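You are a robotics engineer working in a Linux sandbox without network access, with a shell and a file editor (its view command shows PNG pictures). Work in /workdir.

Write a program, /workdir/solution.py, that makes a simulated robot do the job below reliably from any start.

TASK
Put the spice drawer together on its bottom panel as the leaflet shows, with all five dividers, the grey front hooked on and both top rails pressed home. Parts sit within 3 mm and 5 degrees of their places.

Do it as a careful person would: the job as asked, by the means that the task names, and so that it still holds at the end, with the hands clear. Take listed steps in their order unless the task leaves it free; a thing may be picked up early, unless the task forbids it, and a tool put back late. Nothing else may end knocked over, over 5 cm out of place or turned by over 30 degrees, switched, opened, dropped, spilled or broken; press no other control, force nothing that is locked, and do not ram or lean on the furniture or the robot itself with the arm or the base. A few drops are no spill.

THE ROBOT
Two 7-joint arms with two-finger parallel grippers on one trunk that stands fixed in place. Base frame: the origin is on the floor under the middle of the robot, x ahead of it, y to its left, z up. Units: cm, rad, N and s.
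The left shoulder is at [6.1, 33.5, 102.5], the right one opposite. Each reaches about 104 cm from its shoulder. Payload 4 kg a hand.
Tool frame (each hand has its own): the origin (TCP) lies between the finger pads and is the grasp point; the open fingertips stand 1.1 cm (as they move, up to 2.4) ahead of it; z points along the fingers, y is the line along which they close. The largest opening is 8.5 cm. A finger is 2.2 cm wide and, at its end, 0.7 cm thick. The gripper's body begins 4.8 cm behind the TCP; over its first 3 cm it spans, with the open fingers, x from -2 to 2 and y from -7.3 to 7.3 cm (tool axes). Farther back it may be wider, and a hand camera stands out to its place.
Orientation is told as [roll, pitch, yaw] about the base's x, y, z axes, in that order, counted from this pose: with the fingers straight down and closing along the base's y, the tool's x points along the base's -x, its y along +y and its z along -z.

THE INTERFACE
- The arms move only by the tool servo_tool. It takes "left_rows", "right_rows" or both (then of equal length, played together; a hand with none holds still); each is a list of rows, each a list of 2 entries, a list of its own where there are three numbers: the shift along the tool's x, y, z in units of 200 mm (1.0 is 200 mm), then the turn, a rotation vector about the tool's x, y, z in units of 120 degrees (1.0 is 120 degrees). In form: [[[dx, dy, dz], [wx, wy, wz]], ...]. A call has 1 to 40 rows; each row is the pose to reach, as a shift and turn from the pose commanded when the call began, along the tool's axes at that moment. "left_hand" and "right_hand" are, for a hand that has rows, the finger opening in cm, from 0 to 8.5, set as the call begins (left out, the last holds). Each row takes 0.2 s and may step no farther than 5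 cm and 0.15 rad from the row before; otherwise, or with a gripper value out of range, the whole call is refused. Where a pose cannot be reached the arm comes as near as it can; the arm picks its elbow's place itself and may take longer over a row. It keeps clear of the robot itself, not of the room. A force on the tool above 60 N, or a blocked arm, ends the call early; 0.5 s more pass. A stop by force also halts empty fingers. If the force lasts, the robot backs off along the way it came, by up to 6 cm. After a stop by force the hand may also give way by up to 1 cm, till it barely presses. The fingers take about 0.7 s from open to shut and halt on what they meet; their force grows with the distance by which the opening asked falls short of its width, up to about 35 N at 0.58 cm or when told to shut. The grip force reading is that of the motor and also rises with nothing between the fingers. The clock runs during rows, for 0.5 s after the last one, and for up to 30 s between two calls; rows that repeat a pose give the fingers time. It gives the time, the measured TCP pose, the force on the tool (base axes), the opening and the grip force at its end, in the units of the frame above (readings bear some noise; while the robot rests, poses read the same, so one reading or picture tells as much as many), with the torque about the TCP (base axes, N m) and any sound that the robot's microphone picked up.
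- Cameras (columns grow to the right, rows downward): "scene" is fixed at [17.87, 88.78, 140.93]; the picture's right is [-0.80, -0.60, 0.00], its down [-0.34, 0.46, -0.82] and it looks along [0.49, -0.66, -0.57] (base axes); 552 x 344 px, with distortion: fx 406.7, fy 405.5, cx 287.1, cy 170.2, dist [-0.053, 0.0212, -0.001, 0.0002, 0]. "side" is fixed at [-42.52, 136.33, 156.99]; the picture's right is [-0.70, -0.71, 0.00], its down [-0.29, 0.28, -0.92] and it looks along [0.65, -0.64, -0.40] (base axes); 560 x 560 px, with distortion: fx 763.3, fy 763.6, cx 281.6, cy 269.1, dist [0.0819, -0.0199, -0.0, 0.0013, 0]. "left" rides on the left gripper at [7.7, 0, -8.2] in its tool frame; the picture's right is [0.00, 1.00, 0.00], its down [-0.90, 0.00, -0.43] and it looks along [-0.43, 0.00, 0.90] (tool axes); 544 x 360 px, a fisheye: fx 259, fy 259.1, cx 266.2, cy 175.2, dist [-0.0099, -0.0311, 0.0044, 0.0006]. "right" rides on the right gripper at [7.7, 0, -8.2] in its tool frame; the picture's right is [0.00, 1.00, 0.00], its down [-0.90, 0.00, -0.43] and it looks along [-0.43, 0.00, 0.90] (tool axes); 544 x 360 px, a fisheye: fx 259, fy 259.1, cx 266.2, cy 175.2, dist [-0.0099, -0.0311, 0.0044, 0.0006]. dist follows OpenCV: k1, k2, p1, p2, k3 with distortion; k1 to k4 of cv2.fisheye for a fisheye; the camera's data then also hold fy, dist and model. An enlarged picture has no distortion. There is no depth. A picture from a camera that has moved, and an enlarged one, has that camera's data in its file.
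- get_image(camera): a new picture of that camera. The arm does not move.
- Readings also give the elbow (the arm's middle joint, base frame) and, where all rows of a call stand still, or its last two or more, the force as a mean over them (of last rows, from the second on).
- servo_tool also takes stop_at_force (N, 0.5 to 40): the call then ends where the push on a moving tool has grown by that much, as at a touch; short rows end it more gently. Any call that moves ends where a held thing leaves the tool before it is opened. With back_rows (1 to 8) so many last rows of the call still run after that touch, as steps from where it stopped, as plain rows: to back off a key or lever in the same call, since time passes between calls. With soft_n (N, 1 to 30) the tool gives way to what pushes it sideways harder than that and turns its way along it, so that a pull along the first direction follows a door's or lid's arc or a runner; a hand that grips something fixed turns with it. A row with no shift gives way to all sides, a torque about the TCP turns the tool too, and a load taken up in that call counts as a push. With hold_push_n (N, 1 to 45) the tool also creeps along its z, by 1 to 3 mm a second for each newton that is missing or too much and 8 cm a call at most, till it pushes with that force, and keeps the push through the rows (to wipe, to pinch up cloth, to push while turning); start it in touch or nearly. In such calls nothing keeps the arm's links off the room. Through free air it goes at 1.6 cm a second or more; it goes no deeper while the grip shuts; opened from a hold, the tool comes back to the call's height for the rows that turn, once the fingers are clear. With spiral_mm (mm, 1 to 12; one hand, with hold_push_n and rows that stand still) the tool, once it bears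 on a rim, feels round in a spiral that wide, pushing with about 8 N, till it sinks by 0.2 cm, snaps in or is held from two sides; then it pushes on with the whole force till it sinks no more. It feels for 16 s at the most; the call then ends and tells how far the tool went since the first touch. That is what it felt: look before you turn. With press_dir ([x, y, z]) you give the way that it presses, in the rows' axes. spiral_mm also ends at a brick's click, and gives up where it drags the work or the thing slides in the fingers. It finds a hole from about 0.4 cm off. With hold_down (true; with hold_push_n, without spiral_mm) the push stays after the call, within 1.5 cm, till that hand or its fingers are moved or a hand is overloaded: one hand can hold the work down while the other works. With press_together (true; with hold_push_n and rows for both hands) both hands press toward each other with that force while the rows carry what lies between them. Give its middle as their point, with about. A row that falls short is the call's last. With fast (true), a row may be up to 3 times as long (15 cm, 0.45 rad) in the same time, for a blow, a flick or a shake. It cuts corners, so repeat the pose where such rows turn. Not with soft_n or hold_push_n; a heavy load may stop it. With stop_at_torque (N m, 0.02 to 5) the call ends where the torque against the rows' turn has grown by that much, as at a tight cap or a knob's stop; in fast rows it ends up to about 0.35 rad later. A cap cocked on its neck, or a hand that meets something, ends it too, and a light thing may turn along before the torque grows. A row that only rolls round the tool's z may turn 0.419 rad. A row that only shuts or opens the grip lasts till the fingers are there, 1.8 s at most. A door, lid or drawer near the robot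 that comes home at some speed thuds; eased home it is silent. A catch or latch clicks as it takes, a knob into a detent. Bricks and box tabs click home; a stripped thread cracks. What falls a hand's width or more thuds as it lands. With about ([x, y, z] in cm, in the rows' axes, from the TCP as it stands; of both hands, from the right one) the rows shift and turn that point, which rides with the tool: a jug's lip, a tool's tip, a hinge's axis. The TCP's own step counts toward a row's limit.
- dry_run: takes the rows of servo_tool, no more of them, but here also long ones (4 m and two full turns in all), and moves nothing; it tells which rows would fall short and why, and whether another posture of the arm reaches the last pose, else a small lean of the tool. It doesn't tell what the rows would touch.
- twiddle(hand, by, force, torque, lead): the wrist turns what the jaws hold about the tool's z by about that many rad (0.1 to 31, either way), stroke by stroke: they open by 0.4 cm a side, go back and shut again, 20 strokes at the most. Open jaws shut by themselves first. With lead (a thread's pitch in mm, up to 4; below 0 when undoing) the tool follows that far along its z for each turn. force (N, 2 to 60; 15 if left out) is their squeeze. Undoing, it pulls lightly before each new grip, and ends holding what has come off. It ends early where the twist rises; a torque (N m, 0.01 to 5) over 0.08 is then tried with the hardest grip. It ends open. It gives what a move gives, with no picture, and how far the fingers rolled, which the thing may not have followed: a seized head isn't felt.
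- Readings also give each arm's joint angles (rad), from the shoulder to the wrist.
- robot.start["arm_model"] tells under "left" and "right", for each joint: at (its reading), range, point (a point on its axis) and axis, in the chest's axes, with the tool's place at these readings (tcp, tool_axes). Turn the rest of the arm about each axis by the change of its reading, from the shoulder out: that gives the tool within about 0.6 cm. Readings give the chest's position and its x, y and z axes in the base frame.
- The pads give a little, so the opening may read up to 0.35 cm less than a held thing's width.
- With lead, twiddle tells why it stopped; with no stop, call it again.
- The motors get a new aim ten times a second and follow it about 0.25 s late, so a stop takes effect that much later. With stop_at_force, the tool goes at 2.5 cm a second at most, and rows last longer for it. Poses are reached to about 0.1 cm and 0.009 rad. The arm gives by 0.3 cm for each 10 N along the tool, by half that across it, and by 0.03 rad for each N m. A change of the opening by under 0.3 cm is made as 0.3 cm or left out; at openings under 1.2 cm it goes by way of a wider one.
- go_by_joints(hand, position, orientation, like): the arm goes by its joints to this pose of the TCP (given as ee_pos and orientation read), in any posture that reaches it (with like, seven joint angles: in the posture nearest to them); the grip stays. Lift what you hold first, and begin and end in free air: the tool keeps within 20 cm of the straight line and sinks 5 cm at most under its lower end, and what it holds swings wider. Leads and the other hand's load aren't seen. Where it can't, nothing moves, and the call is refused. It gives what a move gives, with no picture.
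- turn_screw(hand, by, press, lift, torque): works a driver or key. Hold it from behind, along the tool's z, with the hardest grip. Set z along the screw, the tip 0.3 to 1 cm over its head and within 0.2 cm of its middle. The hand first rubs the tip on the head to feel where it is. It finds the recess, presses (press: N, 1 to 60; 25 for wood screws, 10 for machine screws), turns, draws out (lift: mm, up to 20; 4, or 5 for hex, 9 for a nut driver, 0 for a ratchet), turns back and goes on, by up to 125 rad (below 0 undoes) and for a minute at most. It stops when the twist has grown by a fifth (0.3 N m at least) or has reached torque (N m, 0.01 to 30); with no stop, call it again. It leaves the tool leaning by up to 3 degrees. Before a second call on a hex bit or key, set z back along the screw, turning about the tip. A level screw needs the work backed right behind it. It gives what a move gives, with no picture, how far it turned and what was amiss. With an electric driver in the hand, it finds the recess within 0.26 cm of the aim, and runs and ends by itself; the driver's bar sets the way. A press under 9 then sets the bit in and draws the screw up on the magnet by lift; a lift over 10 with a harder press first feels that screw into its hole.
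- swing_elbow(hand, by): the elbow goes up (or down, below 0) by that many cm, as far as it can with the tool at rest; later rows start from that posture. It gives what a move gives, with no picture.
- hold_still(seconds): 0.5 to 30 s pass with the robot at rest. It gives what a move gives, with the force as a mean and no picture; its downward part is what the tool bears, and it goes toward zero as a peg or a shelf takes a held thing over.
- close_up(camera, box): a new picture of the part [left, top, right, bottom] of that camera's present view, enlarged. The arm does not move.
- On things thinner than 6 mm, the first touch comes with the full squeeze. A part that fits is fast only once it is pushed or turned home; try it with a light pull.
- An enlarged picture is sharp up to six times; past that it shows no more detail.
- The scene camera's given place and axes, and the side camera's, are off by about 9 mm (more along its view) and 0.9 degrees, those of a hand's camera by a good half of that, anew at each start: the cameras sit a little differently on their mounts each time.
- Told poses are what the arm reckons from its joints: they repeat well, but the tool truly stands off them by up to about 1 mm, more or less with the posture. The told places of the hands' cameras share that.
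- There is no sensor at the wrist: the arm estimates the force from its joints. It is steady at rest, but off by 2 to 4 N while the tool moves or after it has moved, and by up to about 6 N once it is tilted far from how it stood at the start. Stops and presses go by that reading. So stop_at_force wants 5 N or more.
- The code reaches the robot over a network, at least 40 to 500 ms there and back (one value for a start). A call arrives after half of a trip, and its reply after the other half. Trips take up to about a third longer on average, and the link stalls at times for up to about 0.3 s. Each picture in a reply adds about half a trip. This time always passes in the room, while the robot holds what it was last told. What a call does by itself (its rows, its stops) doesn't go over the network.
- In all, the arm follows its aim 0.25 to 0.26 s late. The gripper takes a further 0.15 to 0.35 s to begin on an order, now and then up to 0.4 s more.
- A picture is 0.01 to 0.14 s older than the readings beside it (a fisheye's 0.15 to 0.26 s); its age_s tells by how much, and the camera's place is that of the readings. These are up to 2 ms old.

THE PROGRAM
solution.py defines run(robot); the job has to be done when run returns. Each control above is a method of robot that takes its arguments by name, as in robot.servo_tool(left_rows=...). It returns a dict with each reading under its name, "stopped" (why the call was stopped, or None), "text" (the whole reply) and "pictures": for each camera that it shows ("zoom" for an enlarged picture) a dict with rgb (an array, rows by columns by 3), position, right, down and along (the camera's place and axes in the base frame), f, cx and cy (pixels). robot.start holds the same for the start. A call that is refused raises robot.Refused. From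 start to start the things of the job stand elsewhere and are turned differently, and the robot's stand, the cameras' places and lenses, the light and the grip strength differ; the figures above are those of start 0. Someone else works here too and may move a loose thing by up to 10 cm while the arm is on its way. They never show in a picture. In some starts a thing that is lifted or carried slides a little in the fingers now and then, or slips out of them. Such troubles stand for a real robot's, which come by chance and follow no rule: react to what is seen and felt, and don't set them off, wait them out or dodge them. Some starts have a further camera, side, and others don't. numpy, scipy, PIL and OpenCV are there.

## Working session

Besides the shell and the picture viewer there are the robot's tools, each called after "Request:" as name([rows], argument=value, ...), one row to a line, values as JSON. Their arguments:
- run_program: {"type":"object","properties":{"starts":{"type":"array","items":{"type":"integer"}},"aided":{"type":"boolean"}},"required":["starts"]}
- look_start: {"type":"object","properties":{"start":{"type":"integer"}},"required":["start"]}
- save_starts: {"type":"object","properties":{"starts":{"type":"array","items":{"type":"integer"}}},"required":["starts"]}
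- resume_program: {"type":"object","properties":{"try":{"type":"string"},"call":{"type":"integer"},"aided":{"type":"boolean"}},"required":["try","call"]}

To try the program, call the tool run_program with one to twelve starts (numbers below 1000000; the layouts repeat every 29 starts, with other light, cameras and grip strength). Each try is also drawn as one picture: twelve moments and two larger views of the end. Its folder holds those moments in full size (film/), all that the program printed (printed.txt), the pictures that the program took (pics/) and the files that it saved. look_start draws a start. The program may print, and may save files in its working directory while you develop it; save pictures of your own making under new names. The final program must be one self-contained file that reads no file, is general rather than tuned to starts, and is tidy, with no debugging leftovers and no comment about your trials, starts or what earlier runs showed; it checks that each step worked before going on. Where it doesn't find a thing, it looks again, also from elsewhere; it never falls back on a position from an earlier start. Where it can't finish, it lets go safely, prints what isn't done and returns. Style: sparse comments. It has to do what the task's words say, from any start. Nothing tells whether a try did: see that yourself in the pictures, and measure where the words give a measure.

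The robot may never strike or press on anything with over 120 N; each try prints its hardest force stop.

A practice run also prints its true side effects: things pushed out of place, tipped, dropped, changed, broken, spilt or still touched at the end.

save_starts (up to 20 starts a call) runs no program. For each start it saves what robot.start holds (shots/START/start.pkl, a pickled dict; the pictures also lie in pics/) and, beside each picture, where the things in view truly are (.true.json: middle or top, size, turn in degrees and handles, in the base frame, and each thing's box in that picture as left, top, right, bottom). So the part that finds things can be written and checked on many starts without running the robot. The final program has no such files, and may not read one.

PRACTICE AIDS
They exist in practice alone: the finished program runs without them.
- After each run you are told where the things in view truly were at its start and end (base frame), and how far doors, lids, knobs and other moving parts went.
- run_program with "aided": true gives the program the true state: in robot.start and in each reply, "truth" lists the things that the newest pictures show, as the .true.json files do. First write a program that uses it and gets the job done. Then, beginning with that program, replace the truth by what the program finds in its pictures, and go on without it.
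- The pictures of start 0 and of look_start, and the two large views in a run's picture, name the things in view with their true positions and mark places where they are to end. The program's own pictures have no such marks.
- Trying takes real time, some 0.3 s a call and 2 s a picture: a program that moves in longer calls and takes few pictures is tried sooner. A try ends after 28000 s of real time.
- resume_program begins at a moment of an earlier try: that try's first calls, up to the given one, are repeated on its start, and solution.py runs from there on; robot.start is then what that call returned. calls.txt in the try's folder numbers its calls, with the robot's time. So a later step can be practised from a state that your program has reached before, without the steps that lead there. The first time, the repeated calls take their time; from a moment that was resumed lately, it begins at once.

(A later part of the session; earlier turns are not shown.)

View /workdir/view/m.png

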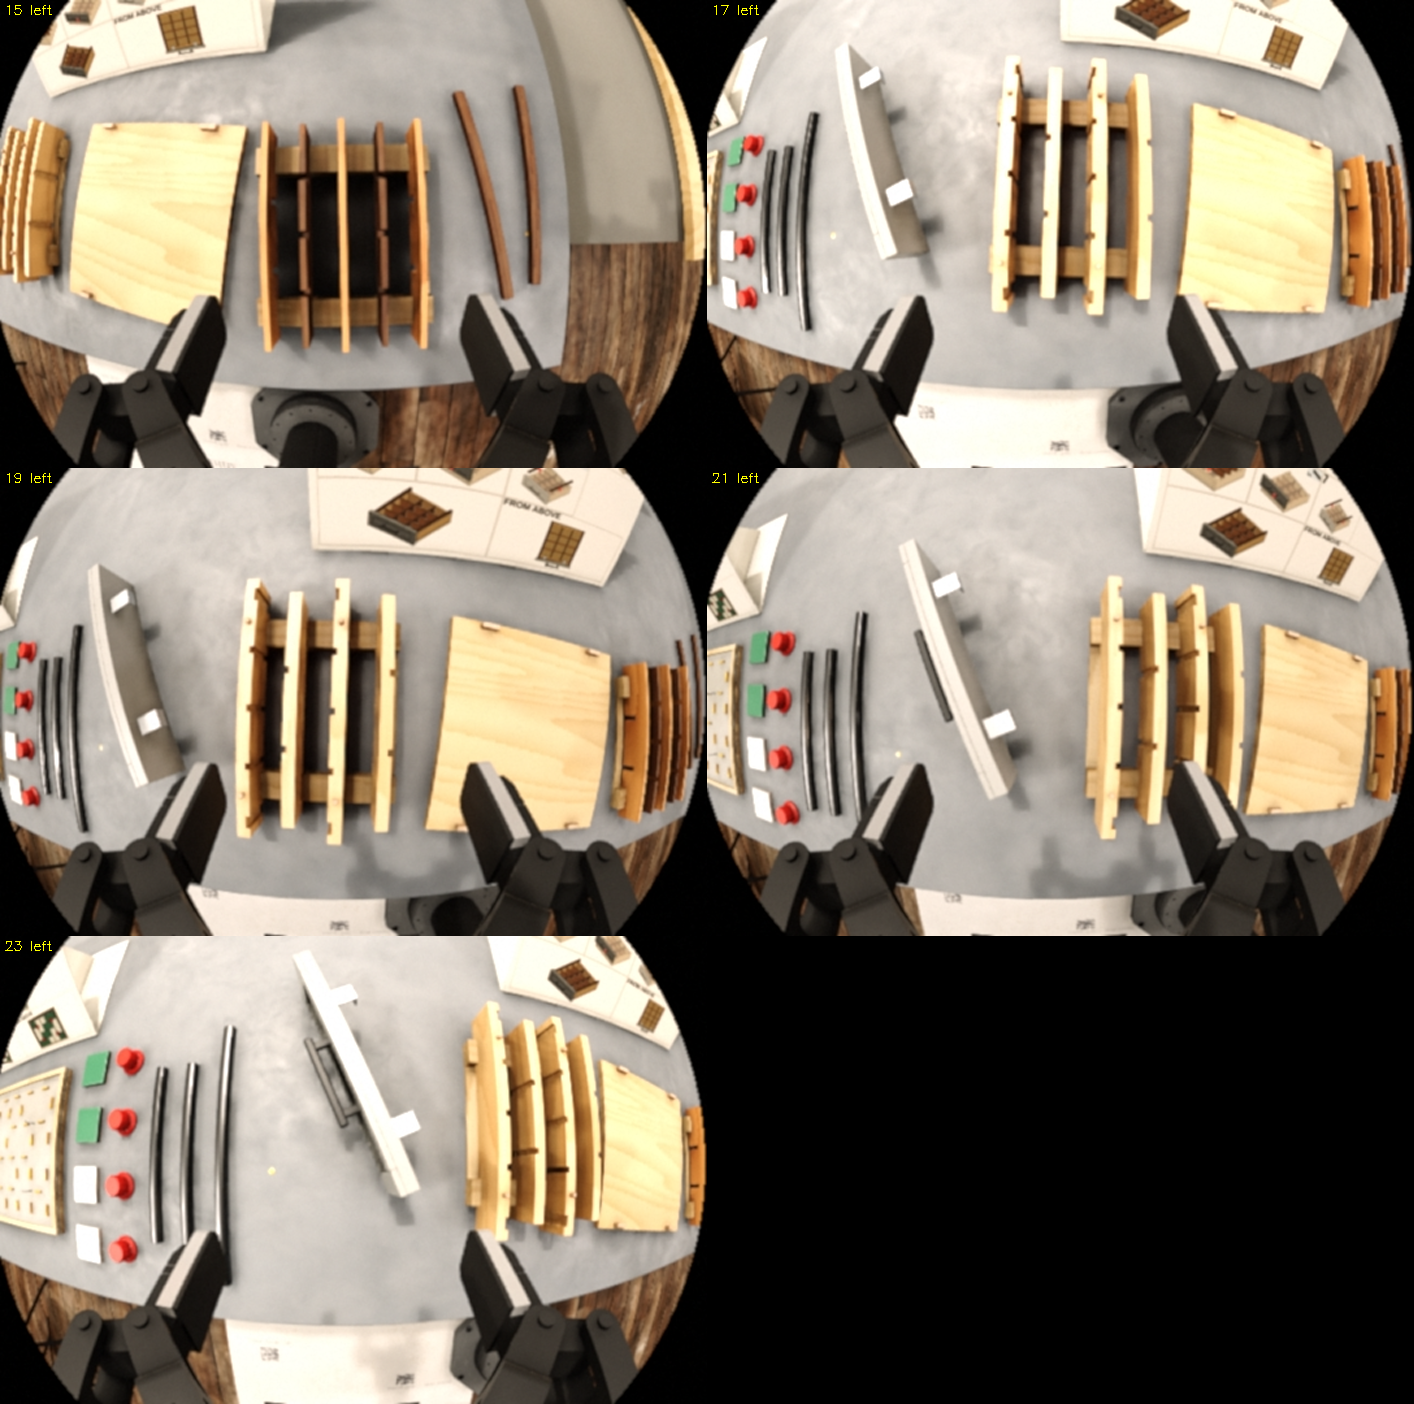

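```bash
cd /workdir; wc -l src/*.py dev/*.py; cat src/a_geom.py src/b_parts.py src/c_vision.py
```

```text
   112 src/a_geom.py
    63 src/b_parts.py
   210 src/c_vision.py
   235 src/d_arms.py
    98 src/e_find.py
   105 src/f_plan.py
   430 src/g_job.py
    15 dev/aid.py
   101 dev/base.py
    14 dev/calls.py
    41 dev/data.py
   143 dev/dbg.py
    33 dev/ex1.py
    71 dev/geomfit.py
    14 dev/mont.py
    19 dev/pics.py
    31 dev/replay.py
    13 dev/summ.py
    11 dev/t1.py
    21 dev/t2.py
     9 dev/t3.py
    21 dev/t4.py
    13 dev/t5.py
    20 dev/t6.py
    22 dev/t7.py
    15 dev/t8.py
    32 dev/t9.py
    36 dev/tools.py
    27 dev/x1.py
   244 dev/x2.py
   303 dev/x3.py
    22 dev/x4.py
  2544 total
"""Assembles the spice drawer. Units: cm, rad, N."""
import collections
import copy
import functools
import itertools
import math

import cv2
import numpy as np
from scipy.spatial.transform import Rotation

HANDS = ("left", "right")
DOWN = np.diag([-1.0, 1.0, -1.0])


def pose(p=(0, 0, 0), rotvec=(0, 0, 0)):
    T = np.eye(4)
    T[:3, :3] = cv2.Rodrigues(np.array(rotvec, float))[0]
    T[:3, 3] = p
    return T


def frame(p, R):
    T = pose(p)
    T[:3, :3] = R
    return T


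def flat(x, y, z, yaw=0.0):
    return pose((x, y, z), (0, 0, yaw))


def inv(T):
    return frame(-T[:3, :3].T @ T[:3, 3], T[:3, :3].T)


def twist(T):
    return np.r_[T[:3, 3], Rotation.from_matrix(T[:3, :3]).as_rotvec()]


def apply(T, P):
    return np.asarray(P, float) @ T[:3, :3].T + T[:3, 3]


def raised(T, dz):
    return pose((0, 0, dz)) @ T


def yaw_of(T):
    return math.atan2(T[1, 0], T[0, 0])


def unit(v):
    v = np.asarray(v, float)
    return v / np.maximum(np.linalg.norm(v, axis=-1, keepdims=True), 1e-9)


def span(x, y, z):
    return [[min(x), min(y), min(z)], [max(x), max(y), max(z)]]


class Shape:
    """A union of boxes, with points along its outer edges. Trim hides what lies behind it but gives no edges."""

    def __init__(self, boxes, trim=(), step=0.7):
        solid = np.array(boxes, float).reshape(-1, 2, 3)
        self.boxes = np.array(list(boxes) + list(trim), float)
        self.lo, self.hi = self.boxes[:, 0].min(0), self.boxes[:, 1].max(0)
        rows = []
        for a in range(3):
            b, c = (a + 1) % 3, (a + 2) % 3
            cuts = np.unique(solid[:, :, a].round(4))
            for u, v in sorted({(p[i, b], p[j, c]) for p in solid for i in (0, 1) for j in (0, 1)}):
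                probe = np.zeros((len(cuts) - 1, 4, 3))
                probe[..., a] = (cuts[1:] + cuts[:-1])[:, None] / 2
                probe[..., b] = u + np.array([-1, -1, 1, 1]) * 0.005
                probe[..., c] = v + np.array([-1, 1, -1, 1]) * 0.005
                filled = ((probe[..., None, :] > solid[:, 0]) & (probe[..., None, :] < solid[:, 1])).all(-1).any(-1)
                corner = np.where(filled.sum(1) == 1, filled.argmax(1), -1)
                for k, run in itertools.groupby(range(len(corner)), lambda i: corner[i]):
                    run = list(run)
                    start, length = cuts[run[0]], cuts[run[-1] + 1] - cuts[run[0]]
                    if k < 0 or length < 0.3:
                        continue
                    n = max(2 if length > 0.5 else 1, round(length / step))
                    for i in range(n):
                        row = np.zeros((4, 3))
                        row[0, [a, b, c]] = start + 0.06 + (length - 0.12) * (i + 0.5) / n, u, v
                        row[1, a] = (length - 0.12) / n
                        row[2, b] = 1 if k < 2 else -1
                        row[3, c] = 1 if k % 2 == 0 else -1
                        rows.append(row)
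        rows = np.array(rows).reshape(-1, 4, 3)
        self.points, self.along, self.normals = rows[:, 0], rows[:, 1], rows[:, 2:]

    def hits(self, origin, points):
        """Which of the sight lines from origin to the points pass through the shape."""
        with np.errstate(divide="ignore", invalid="ignore"):
            k = 1 / (points - origin + 1e-12)

        def through(boxes, k):
            t0, t1 = (boxes[:, 0] - origin) * k[:, None], (boxes[:, 1] - origin) * k[:, None]
            near, far = np.minimum(t0, t1).max(-1), np.maximum(t0, t1).min(-1)
            return ((near < far) & (far > 0) & (near < 1)).any(1)

        hit = through(np.array([[self.lo, self.hi]]), k)
        hit[hit] = through(self.boxes, k[hit])
        return hit

    def distance(self, points):
        gap = np.maximum(self.boxes[:, 0] - points[:, None], points[:, None] - self.boxes[:, 1])
        return (np.linalg.norm(np.maximum(gap, 0), axis=-1) + np.minimum(gap.max(-1), 0)).min(1)


# Each part's axes: x along it, z up, origin in the middle of its underside. Grooves and hooks face +y.
SIGNS = (-1, 1)
PANEL_TOP, WALL = 1.2, 5.6
SIDE_Y, END_X, FRONT_X = 11.35, 10.9, 13.45
DARK_Y, LIGHT_X = (-3.6, 3.6), (-5.4, 0.0, 5.4)
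PEG_X, HOOK_X = 8.125, 7.2
GROOVE = 0.4


def around(centre, half):
    return centre - half, centre + half


def between(length, cuts):
    ends = [-length / 2] + [c + s * w / 2 for c, w in sorted(cuts) for s in SIGNS] + [length / 2]
    return list(zip(ends[::2], ends[1::2]))


def grooved(length, thick, grooves):
    t = thick / 2
    return [span(around(0, length / 2), (-t, t - GROOVE), (0, WALL))] + [
        span(x, (t - GROOVE, t), (0, WALL)) for x in between(length, grooves)]


def slotted(length, slots, whole, cut):
    return [span(around(0, length / 2), (-0.3, 0.3), whole)] + [
        span(x, (-0.3, 0.3), cut) for x in between(length, [(c, 0.7) for c in slots])]


SHAPES = {
    "panel": Shape([span((-12.5, 12.5), (-12, 12), (0, PANEL_TOP))] + [
        span(around(a * PEG_X, 1.09), around(b * SIDE_Y, 0.28), (PANEL_TOP, 2.36)) for a in SIGNS for b in SIGNS]),
    "side": Shape(grooved(24.96, 1.3, [(x, 0.7) for x in LIGHT_X] + [(s * END_X, 1.3) for s in SIGNS]),
                  [span(around(s * PEG_X, 0.3), (-0.3, 0.3), (WALL, 6.4)) for s in SIGNS]),
    "end": Shape(grooved(22.1, 1.2, [(y, 0.7) for y in DARK_Y])),
    "dark": Shape(slotted(21.3, LIGHT_X, (0, 2.45), (2.45, 5))),
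    "light": Shape(slotted(22.1, DARK_Y, (2.55, 5), (0, 2.55))),
    "rail": Shape([span((-12.48, 12.48), (-0.64, 0.64), (0, 1.27))]),
    "front": Shape([span((-12.83, 12.83), (-0.89, 0.89), (0, 8.77))] + [
        box for s in SIGNS for box in (span(around(s * HOOK_X, 0.9), (0.89, 3.44), (6.55, 6.8)),
                                       span(around(s * HOOK_X, 0.9), (3.19, 3.44), (5.2, 6.55)))],
                   [span((-5.2, 5.2), (-3.1, -2.2), (3.9, 4.9))]),
}
HEIGHT = {"panel": PANEL_TOP, "side": WALL, "end": WALL, "dark": 5.0, "light": 5.0, "rail": 1.27, "front": 8.77}
THICK = {"panel": 24.0, "side": 1.3, "end": 1.2, "dark": 0.6, "light": 0.6, "rail": 1.3, "front": 1.8}


def fingertip(opening):
    return 2.38 - 1.28 * (opening / 8.5) ** 2.2


def gripper_shape(opening, whole=False):
    w, tip = opening / 2, fingertip(opening)
    boxes = [span((-3.9, 3.9), (-4.4, 4.4), (-15, -6.6))]
    for s in SIGNS:
        boxes += [span((-1.2, 1.2), (s * w, s * (w + 0.9)), (tip - 2, tip)),
                  span((-1.2, 1.2), (s * w, s * (w + 1.5)), (tip - 4.2, tip - 2)),
                  span((-2, 2), (s * w, s * max(w + 3.1, 4.8)), (-8, tip - 4.2))]
    if whole:
        boxes += [span((3.9, 10.5), (-3, 3), (-13, -7)), span((-4.7, 4.7), (-4.7, 4.7), (-36, -15))]
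    return Shape([], boxes)


class Node:
    """A rigid transform, and how far it may lie from its first value (per axis; 0 fixes the axis)."""

    def __init__(self, T, sigma=(0,) * 6):
        self.T = np.array(T)
        self.loosen(sigma)

    def loosen(self, sigma):
        self.prior, self.sigma = self.T.copy(), np.array(sigma, float)


class Chained:
    chain = ()

    @property
    def T(self):
        T = np.eye(4)
        for node in self.chain:
            T = T @ node.T
        return T


class Body(Chained):
    def __init__(self, shape, chain, kind=None):
        self.shape, self.chain, self.kind = shape, list(chain), kind


def camera_pose(picture):
    axes = np.array([picture["right"], picture["down"], picture["along"]]).T
    return frame(picture["position"], Rotation.from_matrix(axes).as_matrix())


class View(Chained):
    def __init__(self, picture, chain, screens=()):
        self.picture, self.chain, self.screens = picture, list(chain), list(screens)
        self.rgb = np.asarray(picture["rgb"], np.float32)
        self.size = np.array(self.rgb.shape[1::-1])

    def pixels(self, P):
        """Pixels of points given in the camera's own axes."""
        p = self.picture
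        k = p.get("dist")
        if p.get("model") == "fisheye":
            r = np.hypot(P[..., 0], P[..., 1]) + 1e-9
            a = np.minimum(np.arctan2(r, P[..., 2]), 1.5)
            xy = P[..., :2] * (a * (1 + k[0] * a**2 + k[1] * a**4 + k[2] * a**6 + k[3] * a**8) / r)[..., None]
        else:
            xy = P[..., :2] / np.maximum(P[..., 2:], 1e-3)
            if k is not None:
                r2 = np.minimum((xy**2).sum(-1, keepdims=True), 1.5)
                xy = xy * (1 + k[0] * r2 + k[1] * r2**2)
        return xy * [p["f"], p.get("fy", p["f"])] + [p["cx"], p["cy"]]

    def project(self, P):
        return self.pixels(apply(inv(self.T), P))

    def sees(self, P, bodies=(), border=3):
        T = self.T
        local = apply(inv(T), P)
        uv = self.pixels(local)
        ok = (uv > border).all(1) & (uv < self.size - 1 - border).all(1) & (unit(local)[:, 2] > 0.5)
        for body in list(bodies) + self.screens:
            back = inv(body.T)
            ok[ok] = ~body.shape.hits(apply(back, T[:3, 3]), apply(back, P[ok]))
        return ok

    def sample(self, image, uv):
        uv = uv.astype(np.float32)
        return cv2.remap(image, uv[..., 0], uv[..., 1], cv2.INTER_LINEAR, borderMode=cv2.BORDER_REPLICATE)


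class Edges:
    """The visible edge points of a body in a view, with the picture's contrast across each of them."""
    HALF = 24

    def __init__(self, view, body, scene, reach):
        self.view, self.body = view, body
        shape, T, C = body.shape, body.T, view.T
        P, normals = apply(T, shape.points), shape.normals @ T[:3, :3].T
        facing = np.einsum("ijk,ik->ij", normals, unit(C[:3, 3] - P))
        ok = facing.max(1) > 0.12
        ok[ok] = view.sees(P[ok] + 0.03 * normals[ok].sum(1), scene)
        D = shape.along @ T[:3, :3].T
        tangent = view.project(P + D / 2) - view.project(P - D / 2)
        scale = view.picture["f"] / np.linalg.norm(P - C[:3, 3], axis=1)
        length = np.linalg.norm(tangent, axis=1)
        ok &= length > 0.2 * scale * np.linalg.norm(D, axis=1)
        self.index = np.flatnonzero(ok)
        self.n = len(self.index)
        if not self.n:
            return
        self.local, self.scale, self.facing, tangent = shape.points[ok], scale[ok], facing[ok], tangent[ok]
        self.uv = view.project(P[ok])
        self.normal = unit(tangent[:, ::-1] * [-1, 1])
        self.pitch = max(0.5, reach * np.median(self.scale) / self.HALF)
        offsets = np.arange(-self.HALF - 1, self.HALF + 2) * self.pitch
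        line = self.uv[:, None] + offsets[:, None] * self.normal[:, None]
        image = cv2.GaussianBlur(view.rgb, (0, 0), max(0.7, 0.7 * self.pitch))
        profile = sum(view.sample(image, line + t * tangent[:, None]) for t in np.linspace(-0.4, 0.4, 5)) / 5
        slope = (profile[:, 2:] - profile[:, :-2]) * max(1, 1 / self.pitch)
        grey = slope.mean(-1, keepdims=True)
        c = np.sqrt(grey[..., 0] ** 2 + 3 * ((slope - grey) ** 2).sum(-1))
        contrast = c[:, 1:-1] / (profile[:, 2:-2].mean(-1) + 25)
        peak = (c[:, 1:-1] >= c[:, :-2]) & (c[:, 1:-1] > c[:, 2:]) & (contrast > 0.025)
        bend = np.minimum(c[:, :-2] - 2 * c[:, 1:-1] + c[:, 2:], -1e-6)
        self.peak_at = offsets[2:-2] + self.pitch * np.clip(0.5 * (c[:, :-2] - c[:, 2:]) / bend, -0.5, 0.5)
        self.peak = np.where(peak, contrast / (contrast + 0.12), 0)

    def shift(self):
        """How far each point has moved across its edge since the contrast was read (px)."""
        return ((self.view.project(apply(self.body.T, self.local)) - self.uv) * self.normal).sum(1)

    def jacobians(self):
        view = self.view
        P = apply(self.body.T, self.local)
        uv = view.project(P)
        pull = np.stack([((view.project(P + 0.01 * e) - uv) * self.normal).sum(1) / 0.01 for e in np.eye(3)], 1)
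        found = {}
        for chain, sign in ((self.body.chain, 1), (view.chain, -1)):
            T = np.eye(4)
            for node in chain:
                T = T @ node.T
                if node.sigma.any():
                    g = sign * pull @ T[:3, :3]
                    found[node] = found.get(node, 0) + np.c_[g, np.cross(apply(inv(T), P), g)]
        return found

    def match(self, width):
        """Distance to the likeliest contrast peak (px) and its weight, for a tolerance in cm."""
        miss = self.peak_at - self.shift()[:, None]
        tolerance = np.maximum(width * self.scale, 0.8)[:, None]
        like = self.peak * np.exp(-0.5 * (miss / tolerance) ** 2)
        best = like.argmax(1)[:, None]
        return np.take_along_axis(miss, best, 1)[:, 0], np.take_along_axis(like, best, 1)[:, 0]


def read_edges(views, bodies, scene, reach):
    scene = list(dict.fromkeys(list(bodies) + list(scene)))
    found = (Edges(v, b, scene, reach) for v in views for b in bodies)
    return [e for e in found if e.n]


def fit(views, bodies, scene=(), widths=(0.2, 0.1, 0.05, 0.035)):
    """Moves all loose nodes until the bodies' edges lie on the pictures' edges. Returns the nodes' covariances."""
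    covariance = {}
    for width in widths:
        edges = read_edges(views, bodies, scene, 3.5 * width)
        nodes = list(dict.fromkeys(n for x in list(views) + list(bodies) for n in x.chain if n.sigma.any()))
        if not nodes:
            break
        slot = {node: slice(6 * i, 6 * i + 6) for i, node in enumerate(nodes)}
        stiffness = np.concatenate([np.maximum(n.sigma, 1e-6) ** -2.0 for n in nodes])
        rows = []
        for e in edges:
            J = np.zeros((e.n, 6 * len(nodes)))
            for node, block in e.jacobians().items():
                J[:, slot[node]] = block
            rows.append(J)
        for _ in range(5):
            H = np.diag(stiffness)
            g = -stiffness * np.concatenate([twist(inv(n.prior) @ n.T) for n in nodes])
            for e, J in zip(edges, rows):
                miss, weight = e.match(width)
                weight = weight / (1.0 + (0.04 * e.scale) ** 2)
                H += J.T @ (J * weight[:, None])
                g += J.T @ (weight * miss)
            step = np.linalg.solve(H, g)
            for node in nodes:
                node.T = node.T @ pose(step[slot[node]][:3], step[slot[node]][3:])
        full = np.linalg.inv(H)
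        covariance = {node: full[slot[node], slot[node]] for node in nodes}
    return covariance


def sweep(views, bodies, scene, node, limits, grain):
    """Tries a grid of moves of one node (limits per axis, grain in cm) and keeps the best supported one."""
    limits = np.array(limits, float)
    sigma, node.sigma = node.sigma, limits
    edges = read_edges(views, bodies, scene, 1.2 * (np.linalg.norm(limits[:3]) + 12 * limits[3:].max()))
    blocks = [e.jacobians().get(node) for e in edges]
    node.sigma = sigma
    counts = np.ceil(limits * [1, 1, 1, 12, 12, 12] / grain)
    grid = np.array(list(itertools.product(*[np.linspace(-m, m, 2 * int(n) + 1) for m, n in zip(limits, counts)])))
    score = np.zeros(len(grid))
    for e, J in zip(edges, blocks):
        if J is None:
            continue
        at = np.arange(-e.HALF, e.HALF + 1) * e.pitch
        tolerance = np.maximum(0.6 * grain * e.scale, 0.7 * e.pitch)[:, None, None]
        table = (e.peak[:, None] * np.exp(-0.5 * ((e.peak_at[:, None] - at[:, None]) / tolerance) ** 2)).max(2)
        table[:, [0, -1]] = table.mean(1, keepdims=True)
        for i in range(0, len(grid), 4000):
            cell = np.clip(np.rint(J @ grid[i:i + 4000].T / e.pitch) + e.HALF, 0, 2 * e.HALF).astype(np.intp)
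            score[i:i + 4000] += np.take_along_axis(table, cell, 1).sum(0)
    best = grid[np.argmax(score - 1e-3 * np.abs(grid).sum(1))]
    node.T = node.T @ pose(best[:3], best[3:])


def support(views, bodies, scene=(), width=0.05):
    """The share of the bodies' visible edges that lie on contrast peaks; each axis of a body counts alike."""
    edges = read_edges(views, bodies, scene, 0.25)
    if sum(e.n for e in edges) < 12:
        return 0.0
    like = np.minimum(np.concatenate([e.match(width)[1] for e in edges]) / 0.4, 1)
    axis = np.concatenate([e.body.shape.along[e.index].argmax(1) for e in edges])
    counts = np.bincount(axis, minlength=3)
    weights = np.minimum(counts, 8) * [1, 1, 0.5]
    return float(np.bincount(axis, like, 3) / np.maximum(counts, 1) @ weights / weights.sum())
```

```bash
cd /workdir; cat src/d_arms.py src/e_find.py
```

```text
class Trouble(Exception):
    pass


class Slipped(Trouble):
    pass


class Kinematics:
    def __init__(self, model, chest):
        self.rest, self.limits = np.array(model["at"]), np.array(model["range"])
        self.points, self.axes = apply(chest, model["point"]), unit(model["axis"]) @ chest[:3, :3].T
        self.tool = chest @ frame(model["tcp"], Rotation.from_matrix(np.array(model["tool_axes"]).T).as_matrix())
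        self.skew = np.array([np.cross(np.eye(3), a) for a in self.axes])
        self.skew2 = self.skew @ self.skew
        self.shoulder = np.r_[self.points[0, :2], self.points[1, 2]]
        self.wrist = apply(inv(self.tool), self.points[5])

    def forward(self, q):
        """The tool's pose, and each joint's point and axis."""
        d = (q - self.rest)[:, None, None]
        turns = np.eye(3) + np.sin(d) * self.skew + (1 - np.cos(d)) * self.skew2
        R, t, points, axes = np.eye(3), np.zeros(3), np.empty((7, 3)), np.empty((7, 3))
        for i in range(7):
            points[i], axes[i] = R @ self.points[i] + t, R @ self.axes[i]
            R = R @ turns[i]
            t = points[i] - R @ self.points[i]
        return frame(t, R) @ self.tool, points, axes

    def stretch(self, T):
        return np.linalg.norm(apply(T, self.wrist) - self.shoulder)

    def solve(self, T, q, settle=0, margin=0.15):
        """Joint angles for T near q, or None. The first settle steps also bring the elbow up."""
        for k in range(settle + 25):
            now, points, axes = self.forward(q)
            error = np.r_[(T[:3, 3] - now[:3, 3]) / 30, cv2.Rodrigues(T[:3, :3] @ now[:3, :3].T)[0].ravel()]
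            if k >= settle and np.linalg.norm(error) < 1e-3:
                return q
            J = np.r_[np.cross(axes, now[:3, 3] - points).T / 30, axes.T]
            back = J.T @ np.linalg.inv(J @ J.T + 1e-3 * np.eye(6))
            step = back @ error
            if k < settle:
                step[2] -= 0.7 * q[2]
                step -= back @ (J @ step - error)
            q = np.clip(q + step * min(1, 0.5 / (np.abs(step).max() + 1e-9)),
                        self.limits[:, 0] + margin, self.limits[:, 1] - margin)
        return None

    def posture(self, T):
        """Elbow-up joint angles for T, or None."""
        if not 30 < self.stretch(T) < MAX_STRETCH:
            return None
        way = apply(T, self.wrist) - self.shoulder
        q = np.array([math.atan2(way[1], way[0]) * np.sign(self.axes[0, 2]), 0.7, 0, 1.3, 0, 0.9, 0])
        spin = inv(self.forward(q)[0]) @ T
        turn = math.atan2(spin[1, 0] - spin[0, 1], spin[0, 0] + spin[1, 1]) * (self.axes[6] @ self.tool[:3, 2])
        for wrist in (turn, turn - math.copysign(2 * math.pi, turn)):
            q[6] = np.clip(wrist, -2.8, 2.8)
            found = self.solve(T, q, settle=10)
            if found is not None:
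                return found
        return None

    def skeleton(self, q):
        """Points along the arm and the hand, and the radius that holds the robot's body about each."""
        T, points, _ = self.forward(q)
        knots = [points[1], points[3], points[5], apply(T, (0, 0, -7))]
        line = [a + (b - a) * t for a, b in zip(knots, knots[1:]) for t in np.linspace(0, 1, 7)]
        hand = apply(T, [(7.7, 0, -10), (0, 4, -3), (0, -4, -3), (0, 0, 0)])
        return np.r_[line, hand], np.r_[[6.0] * 21, 4.0, 3.5, 3.5, 3.0]


MAX_STRETCH, EASY_STRETCH = 72.3, 69.0


def blend(A, B, t):
    d = twist(inv(A) @ B)
    return A @ pose(t * d[:3], t * d[3:])


def densify(start, poses, pace, turn=0.13):
    rows = []
    for T in poses:
        d = twist(inv(start) @ T)
        n = max(1, math.ceil(max(np.linalg.norm(d[:3]) / pace, np.linalg.norm(d[3:]) / turn)))
        rows += [blend(start, T, k / n) for k in range(1, n + 1)]
        start = T
    return rows


class Arm:
    def __init__(self, robot, hand, readings):
        self.robot, self.hand, self.readings = robot, hand, readings
        start = robot.start
        chest = frame(start["chest position"], np.array(start["chest axes"]).T)
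        self.kin = Kinematics(start["arm_model"][hand], chest)
        self.lens = View(start["pictures"][hand], [])
        self.told_mount = inv(frame(self.T[:3, 3], self.kin.tool[:3, :3])) @ camera_pose(start["pictures"][hand])
        self.mount = Node(self.told_mount, (0.5, 0.5, 0.5, 0.01, 0.01, 0.01))
        self.aim = self.T
        self.other, self.calibrated, self.load, self.snaps = None, False, None, 0

    def read(self, name):
        return np.array(self.readings[f"{self.hand}_{name}"], float)

    @property
    def T(self):
        return frame(self.read("ee_pos"), Rotation.from_euler("xyz", self.read("orientation")).as_matrix() @ DOWN)

    @property
    def q(self):
        return self.read("joint angles")

    @property
    def opening(self):
        return float(self.read("grip_width"))

    def note(self, reply):
        self.readings.update(reply)
        self.snaps += any(line.startswith("heard") and "snap" in line for line in reply["text"].splitlines())
        if self.load and self.opening < THICK[self.load.kind] - 0.35:
            self.aim = self.T
            raise Slipped(f"the {self.load.kind} slipped out of the {self.hand} hand")
        return reply

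    def play(self, rows, grip=None, **options):
        """Plays poses as servo rows. Returns why the arm stopped or fell short, or None."""
        while rows:
            steps = [twist(inv(self.aim) @ T) for T in rows[:40]]
            n = next((i for i, d in enumerate(steps) if np.linalg.norm(d[3:]) > 2.8), len(steps))
            call = {self.hand + "_rows": [[list(d[:3] / 20), list(d[3:] * 1.5 / math.pi)] for d in steps[:n]]}
            if grip is not None:
                call[self.hand + "_hand"], grip = float(grip), None
            reply = self.note(self.robot.servo_tool(**call, **options))
            self.aim, rows = rows[n - 1], rows[n:]
            short = [line for line in reply["text"].splitlines() if line.startswith(self.hand + " hand")]
            if reply["stopped"] or short or "hold_push_n" in options:
                self.aim = self.T
            if reply["stopped"] or short:
                return reply["stopped"] or short[0]
        return None

    def move(self, *poses, grip=None, pace=4.0, **options):
        return self.play(densify(self.aim, poses, pace), grip, **options)

    def go(self, *poses, grip=None, pace=4.0):
        """Moves through free air, and makes sure that the tool got there."""
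        for _ in range(3):
            why = self.move(*poses, grip=grip, pace=pace)
            miss = twist(inv(self.T) @ poses[-1])
            if np.linalg.norm(miss[:3]) < 0.12 and np.linalg.norm(miss[3:]) < 0.012:
                self.aim = blend(self.aim, self.T, 0.15)
                return
            if why and (np.linalg.norm(miss[:3]) > 2 or np.linalg.norm(miss[3:]) > 0.1):
                break
            self.aim, poses = self.T, poses[-1:]
        if np.linalg.norm(miss[:3]) > 0.3 or np.linalg.norm(miss[3:]) > 0.03:
            raise Trouble(f"the {self.hand} arm did not arrive ({why})")

    def grip(self, opening):
        self.play([self.aim] * 5, opening)

    def jump(self, T, q):
        angles = Rotation.from_matrix(T[:3, :3] @ DOWN).as_euler("xyz")
        try:
            self.note(self.robot.go_by_joints(hand=self.hand, position=T[:3, 3].tolist(),
                                              orientation=angles.tolist(), like=q.tolist()))
        except self.robot.Refused as refusal:
            raise Trouble(f"the {self.hand} arm found no way ({refusal})")
        self.aim = self.T

    def drawn_in(self, T, limit=EASY_STRETCH):
        """T, shifted level toward the shoulder until the arm reaches it with ease."""
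        way = apply(T, self.kin.wrist) - self.kin.shoulder
        excess = np.linalg.norm(way[:2]) - math.sqrt(max(limit**2 - way[2] ** 2, 400))
        return pose(np.r_[-max(excess, 0) * unit(way[:2]), 0]) @ T

    def follows(self, rows):
        """The postures along the rows, if the arm can follow them from where it stands."""
        q, postures = self.q, []
        for T in rows:
            q = self.kin.solve(T, q, settle=1, margin=0.08)
            if q is None:
                return None
            postures.append(q)
        return postures

    def swing(self, A, B, long_way):
        """Poses from A to B; the tool's lean changes evenly while it turns about the vertical one way or the other."""
        spin = B[:3, :3] @ A[:3, :3].T
        yaw = math.atan2(spin[1, 0] - spin[0, 1], spin[0, 0] + spin[1, 1])
        yaw -= math.copysign(2 * math.pi, yaw) * long_way
        unturned = frame(B[:3, 3], flat(0, 0, 0, -yaw)[:3, :3] @ B[:3, :3])
        n = 2 + int(abs(yaw) / 0.4 + np.linalg.norm(B[:3, 3] - A[:3, 3]) / 12)
        poses = [blend(A, unturned, k / n) for k in range(1, n + 1)]
        return [self.drawn_in(frame(T[:3, 3], flat(0, 0, 0, yaw * k / n)[:3, :3] @ T[:3, :3]))
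                for k, T in enumerate(poses, 1)]

    def travel(self, before, after, grip=None):
        """Goes through the poses before, across in free air, and through the poses after."""
        A = before[-1] if before else self.aim
        goal = self.kin.posture(after[-1])
        for long_way in (False, True):
            poses = list(before) + self.swing(A, after[0], long_way) + list(after)
            postures = self.follows(densify(self.aim, poses, 8, 0.3))
            if postures and (goal is None or np.abs(postures[-1] - goal).max() < 1.5):
                return self.go(*poses, grip=grip)
        q = self.kin.posture(raised(after[0], 5))
        if q is None:
            raise Trouble(f"the {self.hand} arm can't reach there")
        self.go(*before, self.drawn_in(raised(A, 5)), grip=grip)
        self.jump(raised(after[0], 5), q)
        self.go(*after)

    def look(self, points=None, sigma=(0,) * 6):
        """A view from the hand's camera: the whole picture, or an enlargement of the part that holds the points."""
        if points is None:
            picture = self.robot.get_image(camera=self.hand)["pictures"][self.hand]
        else:
            uv = self.lens.pixels(apply(inv(self.T @ self.mount.T), points))
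            low = np.clip(uv.min(0) - 6, 0, self.lens.size - 50)
            high = np.clip(uv.max(0) + 6, low + 50, self.lens.size)
            picture = self.robot.close_up(camera=self.hand, box=[int(v) for v in (*low, *high)])["pictures"]["zoom"]
        tool = Node(camera_pose(picture) @ inv(self.told_mount), sigma)
        return View(picture, [tool, self.mount], [
            Body(gripper_shape(self.opening), [tool]),
            Body(gripper_shape(self.other.opening, whole=True), [Node(self.other.T)])])


def clearance(a, b):
    """The least gap between two skeletons."""
    return (np.linalg.norm(a[0][:, None] - b[0], axis=-1) - a[1][:, None] - b[1]).min()


# Warmth (log of red over blue) and lightness of each part's top, counted from those of the bench.
TINT = {"panel": (0.3, 0.25), "side": (0.28, 0.27), "end": (0.28, 0.27), "dark": (0.56, -0.43),
        "light": (0.57, 0.14), "rail": (0.6, -0.42), "front": (0.04, 0.24)}


def tints(view):
    logs = np.log(view.rgb + 8)
    both = np.dstack([logs[..., 0] - logs[..., 2], logs.mean(-1)])
    greyish = (both[..., 1] > 4.2) & (np.abs(both[..., 0]) < 0.2)
    return both - (np.median(both[greyish], 0) if greyish.mean() > 0.05 else np.float32([0, 5.1]))


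def tint_match(both, kind):
    return np.exp(-0.5 * (((both - np.float32(TINT[kind])) / np.float32([0.17, 0.24])) ** 4).sum(-1))


def from_above(view, image, z, step, radius):
    """The image as it would look from above if all lay at height z, the part of it in sight, and its middle."""
    middle = view.T[:2, 3] + 6 * view.T[:2, 2] - 4 * view.T[:2, 1]
    ticks = np.arange(-round(radius / step), round(radius / step) + 1) * step
    grid = np.dstack([*np.meshgrid(middle[0] + ticks, middle[1] + ticks), np.full((len(ticks),) * 2, z)])
    few = grid[::4, ::4]
    seen = view.sees(few.reshape(-1, 3)).reshape(few.shape[:2]).astype(np.float32)
    return view.sample(image, view.project(grid)), cv2.resize(seen, grid.shape[:2]), middle


def rectangles(view, kind, z, length, width, count):
    """Places (x, y, yaw) where the picture shows a level rectangle of this size and the part's tint at height z."""
    step = 0.2 if width < 10 else 0.4
    image, seen, middle = from_above(view, tints(view), z, step, 38)
    dx, dy = (cv2.Sobel(image, cv2.CV_32F, *d) / 8 for d in ((1, 0), (0, 1)))
    power = (dx**2 + dy**2).sum(-1) + 0.025**2
    straight, diagonal = (dx**2 - dy**2).sum(-1) / power * seen, 2 * (dx * dy).sum(-1) / power * seen
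    colour = tint_match(image, kind) * seen + 0.5 * (1 - seen)
    size = image.shape[0]
    long, wide = round(length / step), max(1, round(width / step))
    a, b = round(length / 2 / step), width / 2 / step
    found = []
    for yaw in np.arange(0, math.pi, 0.03):
        turn = cv2.getRotationMatrix2D(((size - 1) / 2,) * 2, math.degrees(yaw), 1)
        across = cv2.warpAffine(straight * math.cos(2 * yaw) + diagonal * math.sin(2 * yaw), turn, (size, size))
        hidden = 0.35 * (1 - cv2.warpAffine(seen, turn, (size, size)))
        lines = np.maximum(-across, hidden)
        flanks = cv2.dilate(cv2.blur(lines, (long - 3, 1)), np.ones((2, 1)))
        beyond = cv2.blur(lines, (round(1.2 / step), 1))
        tips = cv2.dilate(cv2.blur(np.maximum(across, hidden), (1, max(1, wide - 2))), np.ones((1, 3)))
        up, down, past = math.ceil(b), -math.floor(b), a + round(0.9 / step)
        score = np.minimum(np.roll(flanks, up, 0), np.roll(flanks, down, 0))
        score += 0.35 * (np.roll(tips, a, 1) + np.roll(tips, -a, 1))
        beyond = np.minimum(np.roll(beyond, round(b), 0), np.roll(beyond, -round(b), 0))
        score -= 0.15 * (np.roll(beyond, past, 1) + np.roll(beyond, -past, 1))
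        score *= cv2.blur(cv2.warpAffine(colour, turn, (size, size)), (long - 3, max(1, wide - 2)))
        peaks = np.argwhere((score > 0.45) & (score == cv2.dilate(score, np.ones((5, 9)))))
        for row, column in peaks:
            place = apply(flat(*middle, 0, yaw), np.array([column - (size - 1) / 2, row - (size - 1) / 2, 0]) * step)
            found.append((score[row, column], place[0], place[1], yaw))
    kept = []
    for _, x, y, yaw in sorted(found, reverse=True):
        offsets = [apply(inv(flat(k[0], k[1], 0, k[2])), (x, y, 0)) for k in kept]
        if not any(abs(d[0]) < 1.2 and abs(d[1]) < 0.5 + width / 4 and abs(math.sin(yaw - k[2])) < 0.2
                   for d, k in zip(offsets, kept)):
            kept.append((x, y, yaw))
        if len(kept) == count:
            break
    return kept


def top_only(shape, z):
    top = copy.copy(shape)
    keep = shape.points[:, 2] > z
    top.points, top.along, top.normals = shape.points[keep], shape.along[keep], shape.normals[keep]
    return top


def overlap(a, b):
    return (b.shape.distance(apply(inv(b.T) @ a.T, a.shape.points[::3])) < 0.15).mean() > 0.15


def standing(views, kind, floor, scene, count):
    """Upright parts of one kind with their undersides near the height floor, each with its score, best first."""
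    shape = SHAPES[kind]
    outline = top_only(shape, HEIGHT[kind] - 0.8) if kind in ("side", "end", "dark", "light") else shape
    turns = {"side": (0, 2), "end": (0, 2), "front": (0, 2), "panel": (0, 1)}.get(kind, (0,))
    found = []
    for view in views:
        for x, y, yaw in rectangles(view, kind, floor + HEIGHT[kind], 2 * shape.hi[0], THICK[kind], count):
            for turn in turns:
                T = flat(x, y, floor, yaw + turn * math.pi / 2)
                if any(np.abs(twist(inv(T) @ b.T) * [1, 2, 0, 0, 0, 10]).max() < 0.5 for _, b in found):
                    continue
                body = Body(outline, [Node(T, (0.4, 0.3, 0.7 if kind == "panel" else 0.1, 0, 0, 0.02))], kind)
                near = [v for v in views if v is view or np.linalg.norm(v.T[:2, 3] - (x, y)) < 26]
                fit(near, [body], scene, widths=(0.5, 0.25, 0.1, 0.05) if kind == "panel" else (0.2, 0.1, 0.05))
                found.append((support(near, [body], scene), body))
                body.shape = shape
    return sorted(found, key=lambda f: -f[0])
```

```bash
cd /workdir; cat src/f_plan.py
```

```text
QUARTER = math.pi / 2
# Places on the panel, in the order of the leaflet. The front takes either of its two.
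SEATS = {
    "side": [flat(0, s * SIDE_Y, PANEL_TOP, (1 + s) * QUARTER) for s in SIGNS],
    "end": [flat(s * END_X, 0, PANEL_TOP, s * QUARTER) for s in SIGNS],
    "dark": [flat(0, y, PANEL_TOP) for y in DARK_Y],
    "light": [flat(x, 0, PANEL_TOP, QUARTER) for x in LIGHT_X],
    "front": [flat(s * FRONT_X, 0, 0.25, s * QUARTER) for s in SIGNS],
    "rail": [flat(0, s * SIDE_Y, PANEL_TOP + WALL) for s in SIGNS],
}
COUNT = {"side": 2, "end": 2, "dark": 2, "light": 3, "front": 1, "rail": 2}
# How far above its seat a part first meets the others, and which of them guide it.
ENTRY = {"side": 1.2, "end": 5.6, "dark": 5.6, "light": 5.6, "front": 1.4, "rail": 0.8}
GUIDE = {"side": None, "end": "side", "dark": "end", "light": "side", "front": "end", "rail": "side"}
RACKED, RACK_FLOOR, RACK_TOP = ("side", "end", "dark", "light"), 0.8, 2.2
RACK = Shape([], [span((-12.5, 12.5), (-1.9, 1.9), (0, RACK_TOP))])

Move = collections.namedtuple("Move", "cost arm part goal grasp")


def hand_pose(p, heading, tilt):
    """The fingers point down and, by tilt, toward the heading; the camera rides on that side."""
    c, s = math.cos(tilt), math.sin(tilt)
    return flat(*p, heading) @ frame((0, 0, 0), np.array([[c, 0, s], [0, -1, 0], [s, 0, -c]]))


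@functools.cache
def grasps(arm, kind):
    """Costs and tool poses of the grasps on a part's upper edge. The camera should see the part's far end."""
    costs, poses = [], []
    for s, tilt, ahead in itertools.product(SIGNS, (0.4, 0.55, 0.7, 0.85), (0,) if kind == "light" else (-2.5, 0, 2.5)):
        z = HEIGHT[kind] + 0.7 * (kind == "front")
        if kind == "rail":
            z = 0.2 + fingertip(THICK[kind]) * math.cos(tilt) + 1.1 * math.sin(tilt)
        G = hand_pose((s * (ahead - 1.3 * math.sin(tilt)), 0, z), (1 - s) * QUARTER, tilt)
        row = arm.lens.pixels(apply(inv(G @ arm.told_mount), (s * SHAPES[kind].hi[0], 0, HEIGHT[kind])))[1]
        costs.append(10 * (tilt - 0.6) ** 2 + 0.3 * abs(ahead) + np.clip((14 - row) / 6, 0, 5))
        poses.append(G)
    return np.array(costs), np.array(poses)


def strain(arm, T, rise):
    """What it costs the arm to work between each of the poses T and a pose above it."""
    way = T[:, :3, :3] @ arm.kin.wrist + T[:, :3, 3] - arm.kin.shoulder
    low, high = np.linalg.norm(way, axis=1), np.linalg.norm(way + (0, 0, rise), axis=1)
    stretch = np.maximum(low, high)
    turn = np.arccos(np.clip((unit(T[:, :2, 0]) * unit(way[:, :2])).sum(1), -1, 1))
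    cost = np.maximum(stretch - 64, 0) ** 2 / 30 + np.maximum(stretch - 69.5, 0) ** 2 + np.maximum(turn - 1.5, 0) ** 2
    return np.where((stretch > MAX_STRETCH) | (low < 33), np.inf, cost)


def moves(arms, part, goal):
    """For each arm and each way round that the part fits: the arm, the goal, and the costs and poses of the grasps."""
    for arm in arms:
        costs, G = grasps(arm, part.kind)
        costs = costs + strain(arm, part.T @ G, 4) / 3 + (0 if arm.calibrated else 1)
        for turn in (0, math.pi) if part.kind in ("dark", "light", "rail") else (0,):
            turned = goal @ flat(0, 0, 0, turn)
            yield arm, turned, costs + strain(arm, turned @ G, ENTRY[part.kind] + 0.6), G


def best_move(arms, part, goal):
    """The easiest way for one arm to take the part and set it at the goal, or None."""
    options = [Move(cost, arm, part, turned, G) for arm, turned, costs, poses in moves(arms, part, goal)
               for cost, G in zip(costs, poses) if cost < math.inf]
    for move in sorted(options, key=lambda m: m.cost)[:30]:
        poses = [part.T, raised(part.T, 4), move.goal, raised(move.goal, ENTRY[part.kind] + 0.6)]
        if all(move.arm.kin.posture(T @ move.grasp) is not None for T in poses):
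            return move
    return None


def share_out(arms, parts, goals):
    """Moves that take the parts to the goals, as many as can be and the hardest first."""
    table = [[best_move(arms, part, goal) for goal in goals] for part in parts]
    plans = [[table[i][j] for i, j in zip(some, order) if table[i][j]]
             for some in itertools.combinations(range(len(parts)), min(len(parts), len(goals)))
             for order in itertools.permutations(range(len(goals)), len(some))]
    return sorted(min(plans, key=lambda plan: (-len(plan), sum(m.cost for m in plan))), key=lambda m: -m.cost)


def room(shape, T, obstacles):
    """The least gap between the lower edges of a shape at T and the obstacles."""
    P = apply(T, shape.points[shape.points[:, 2] < 0.1][::2] + (0, 0, 1))
    return min([b.shape.distance(apply(inv(b.T), P)).min() for b in obstacles], default=9.0)


def working_place(arms, T, parts, seats, obstacles):
    """Where to slide the panel so that the parts can be brought to their seats and the front has room."""

    def effort(kind, goal):
        costs = [c.min() for part in parts if part.kind == kind for _, _, c, _ in moves(arms, part, goal)]
        crowding = max(1.2 - room(SHAPES[kind], goal, obstacles), 0) if kind == "front" else 0
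        return min(costs + [30]) + 12 * crowding if costs else 0

    def cost(shift):
        there = pose(shift) @ T
        gaps = [room(SHAPES["panel"], pose(t * np.array(shift)) @ T, obstacles) for t in (0, 0.33, 0.67, 1)]
        work = sum((min if kind == "front" else max)(effort(kind, there @ seat) for seat in free)
                   for kind, free in seats.items() if free)
        return work + 15 * max(min(1.2, gaps[0]) - min(gaps), 0) + 0.7 * np.linalg.norm(shift) + any(shift)

    return pose(min(itertools.product(range(0, -15, -1), range(-5, 6), (0,)), key=cost)) @ T
```

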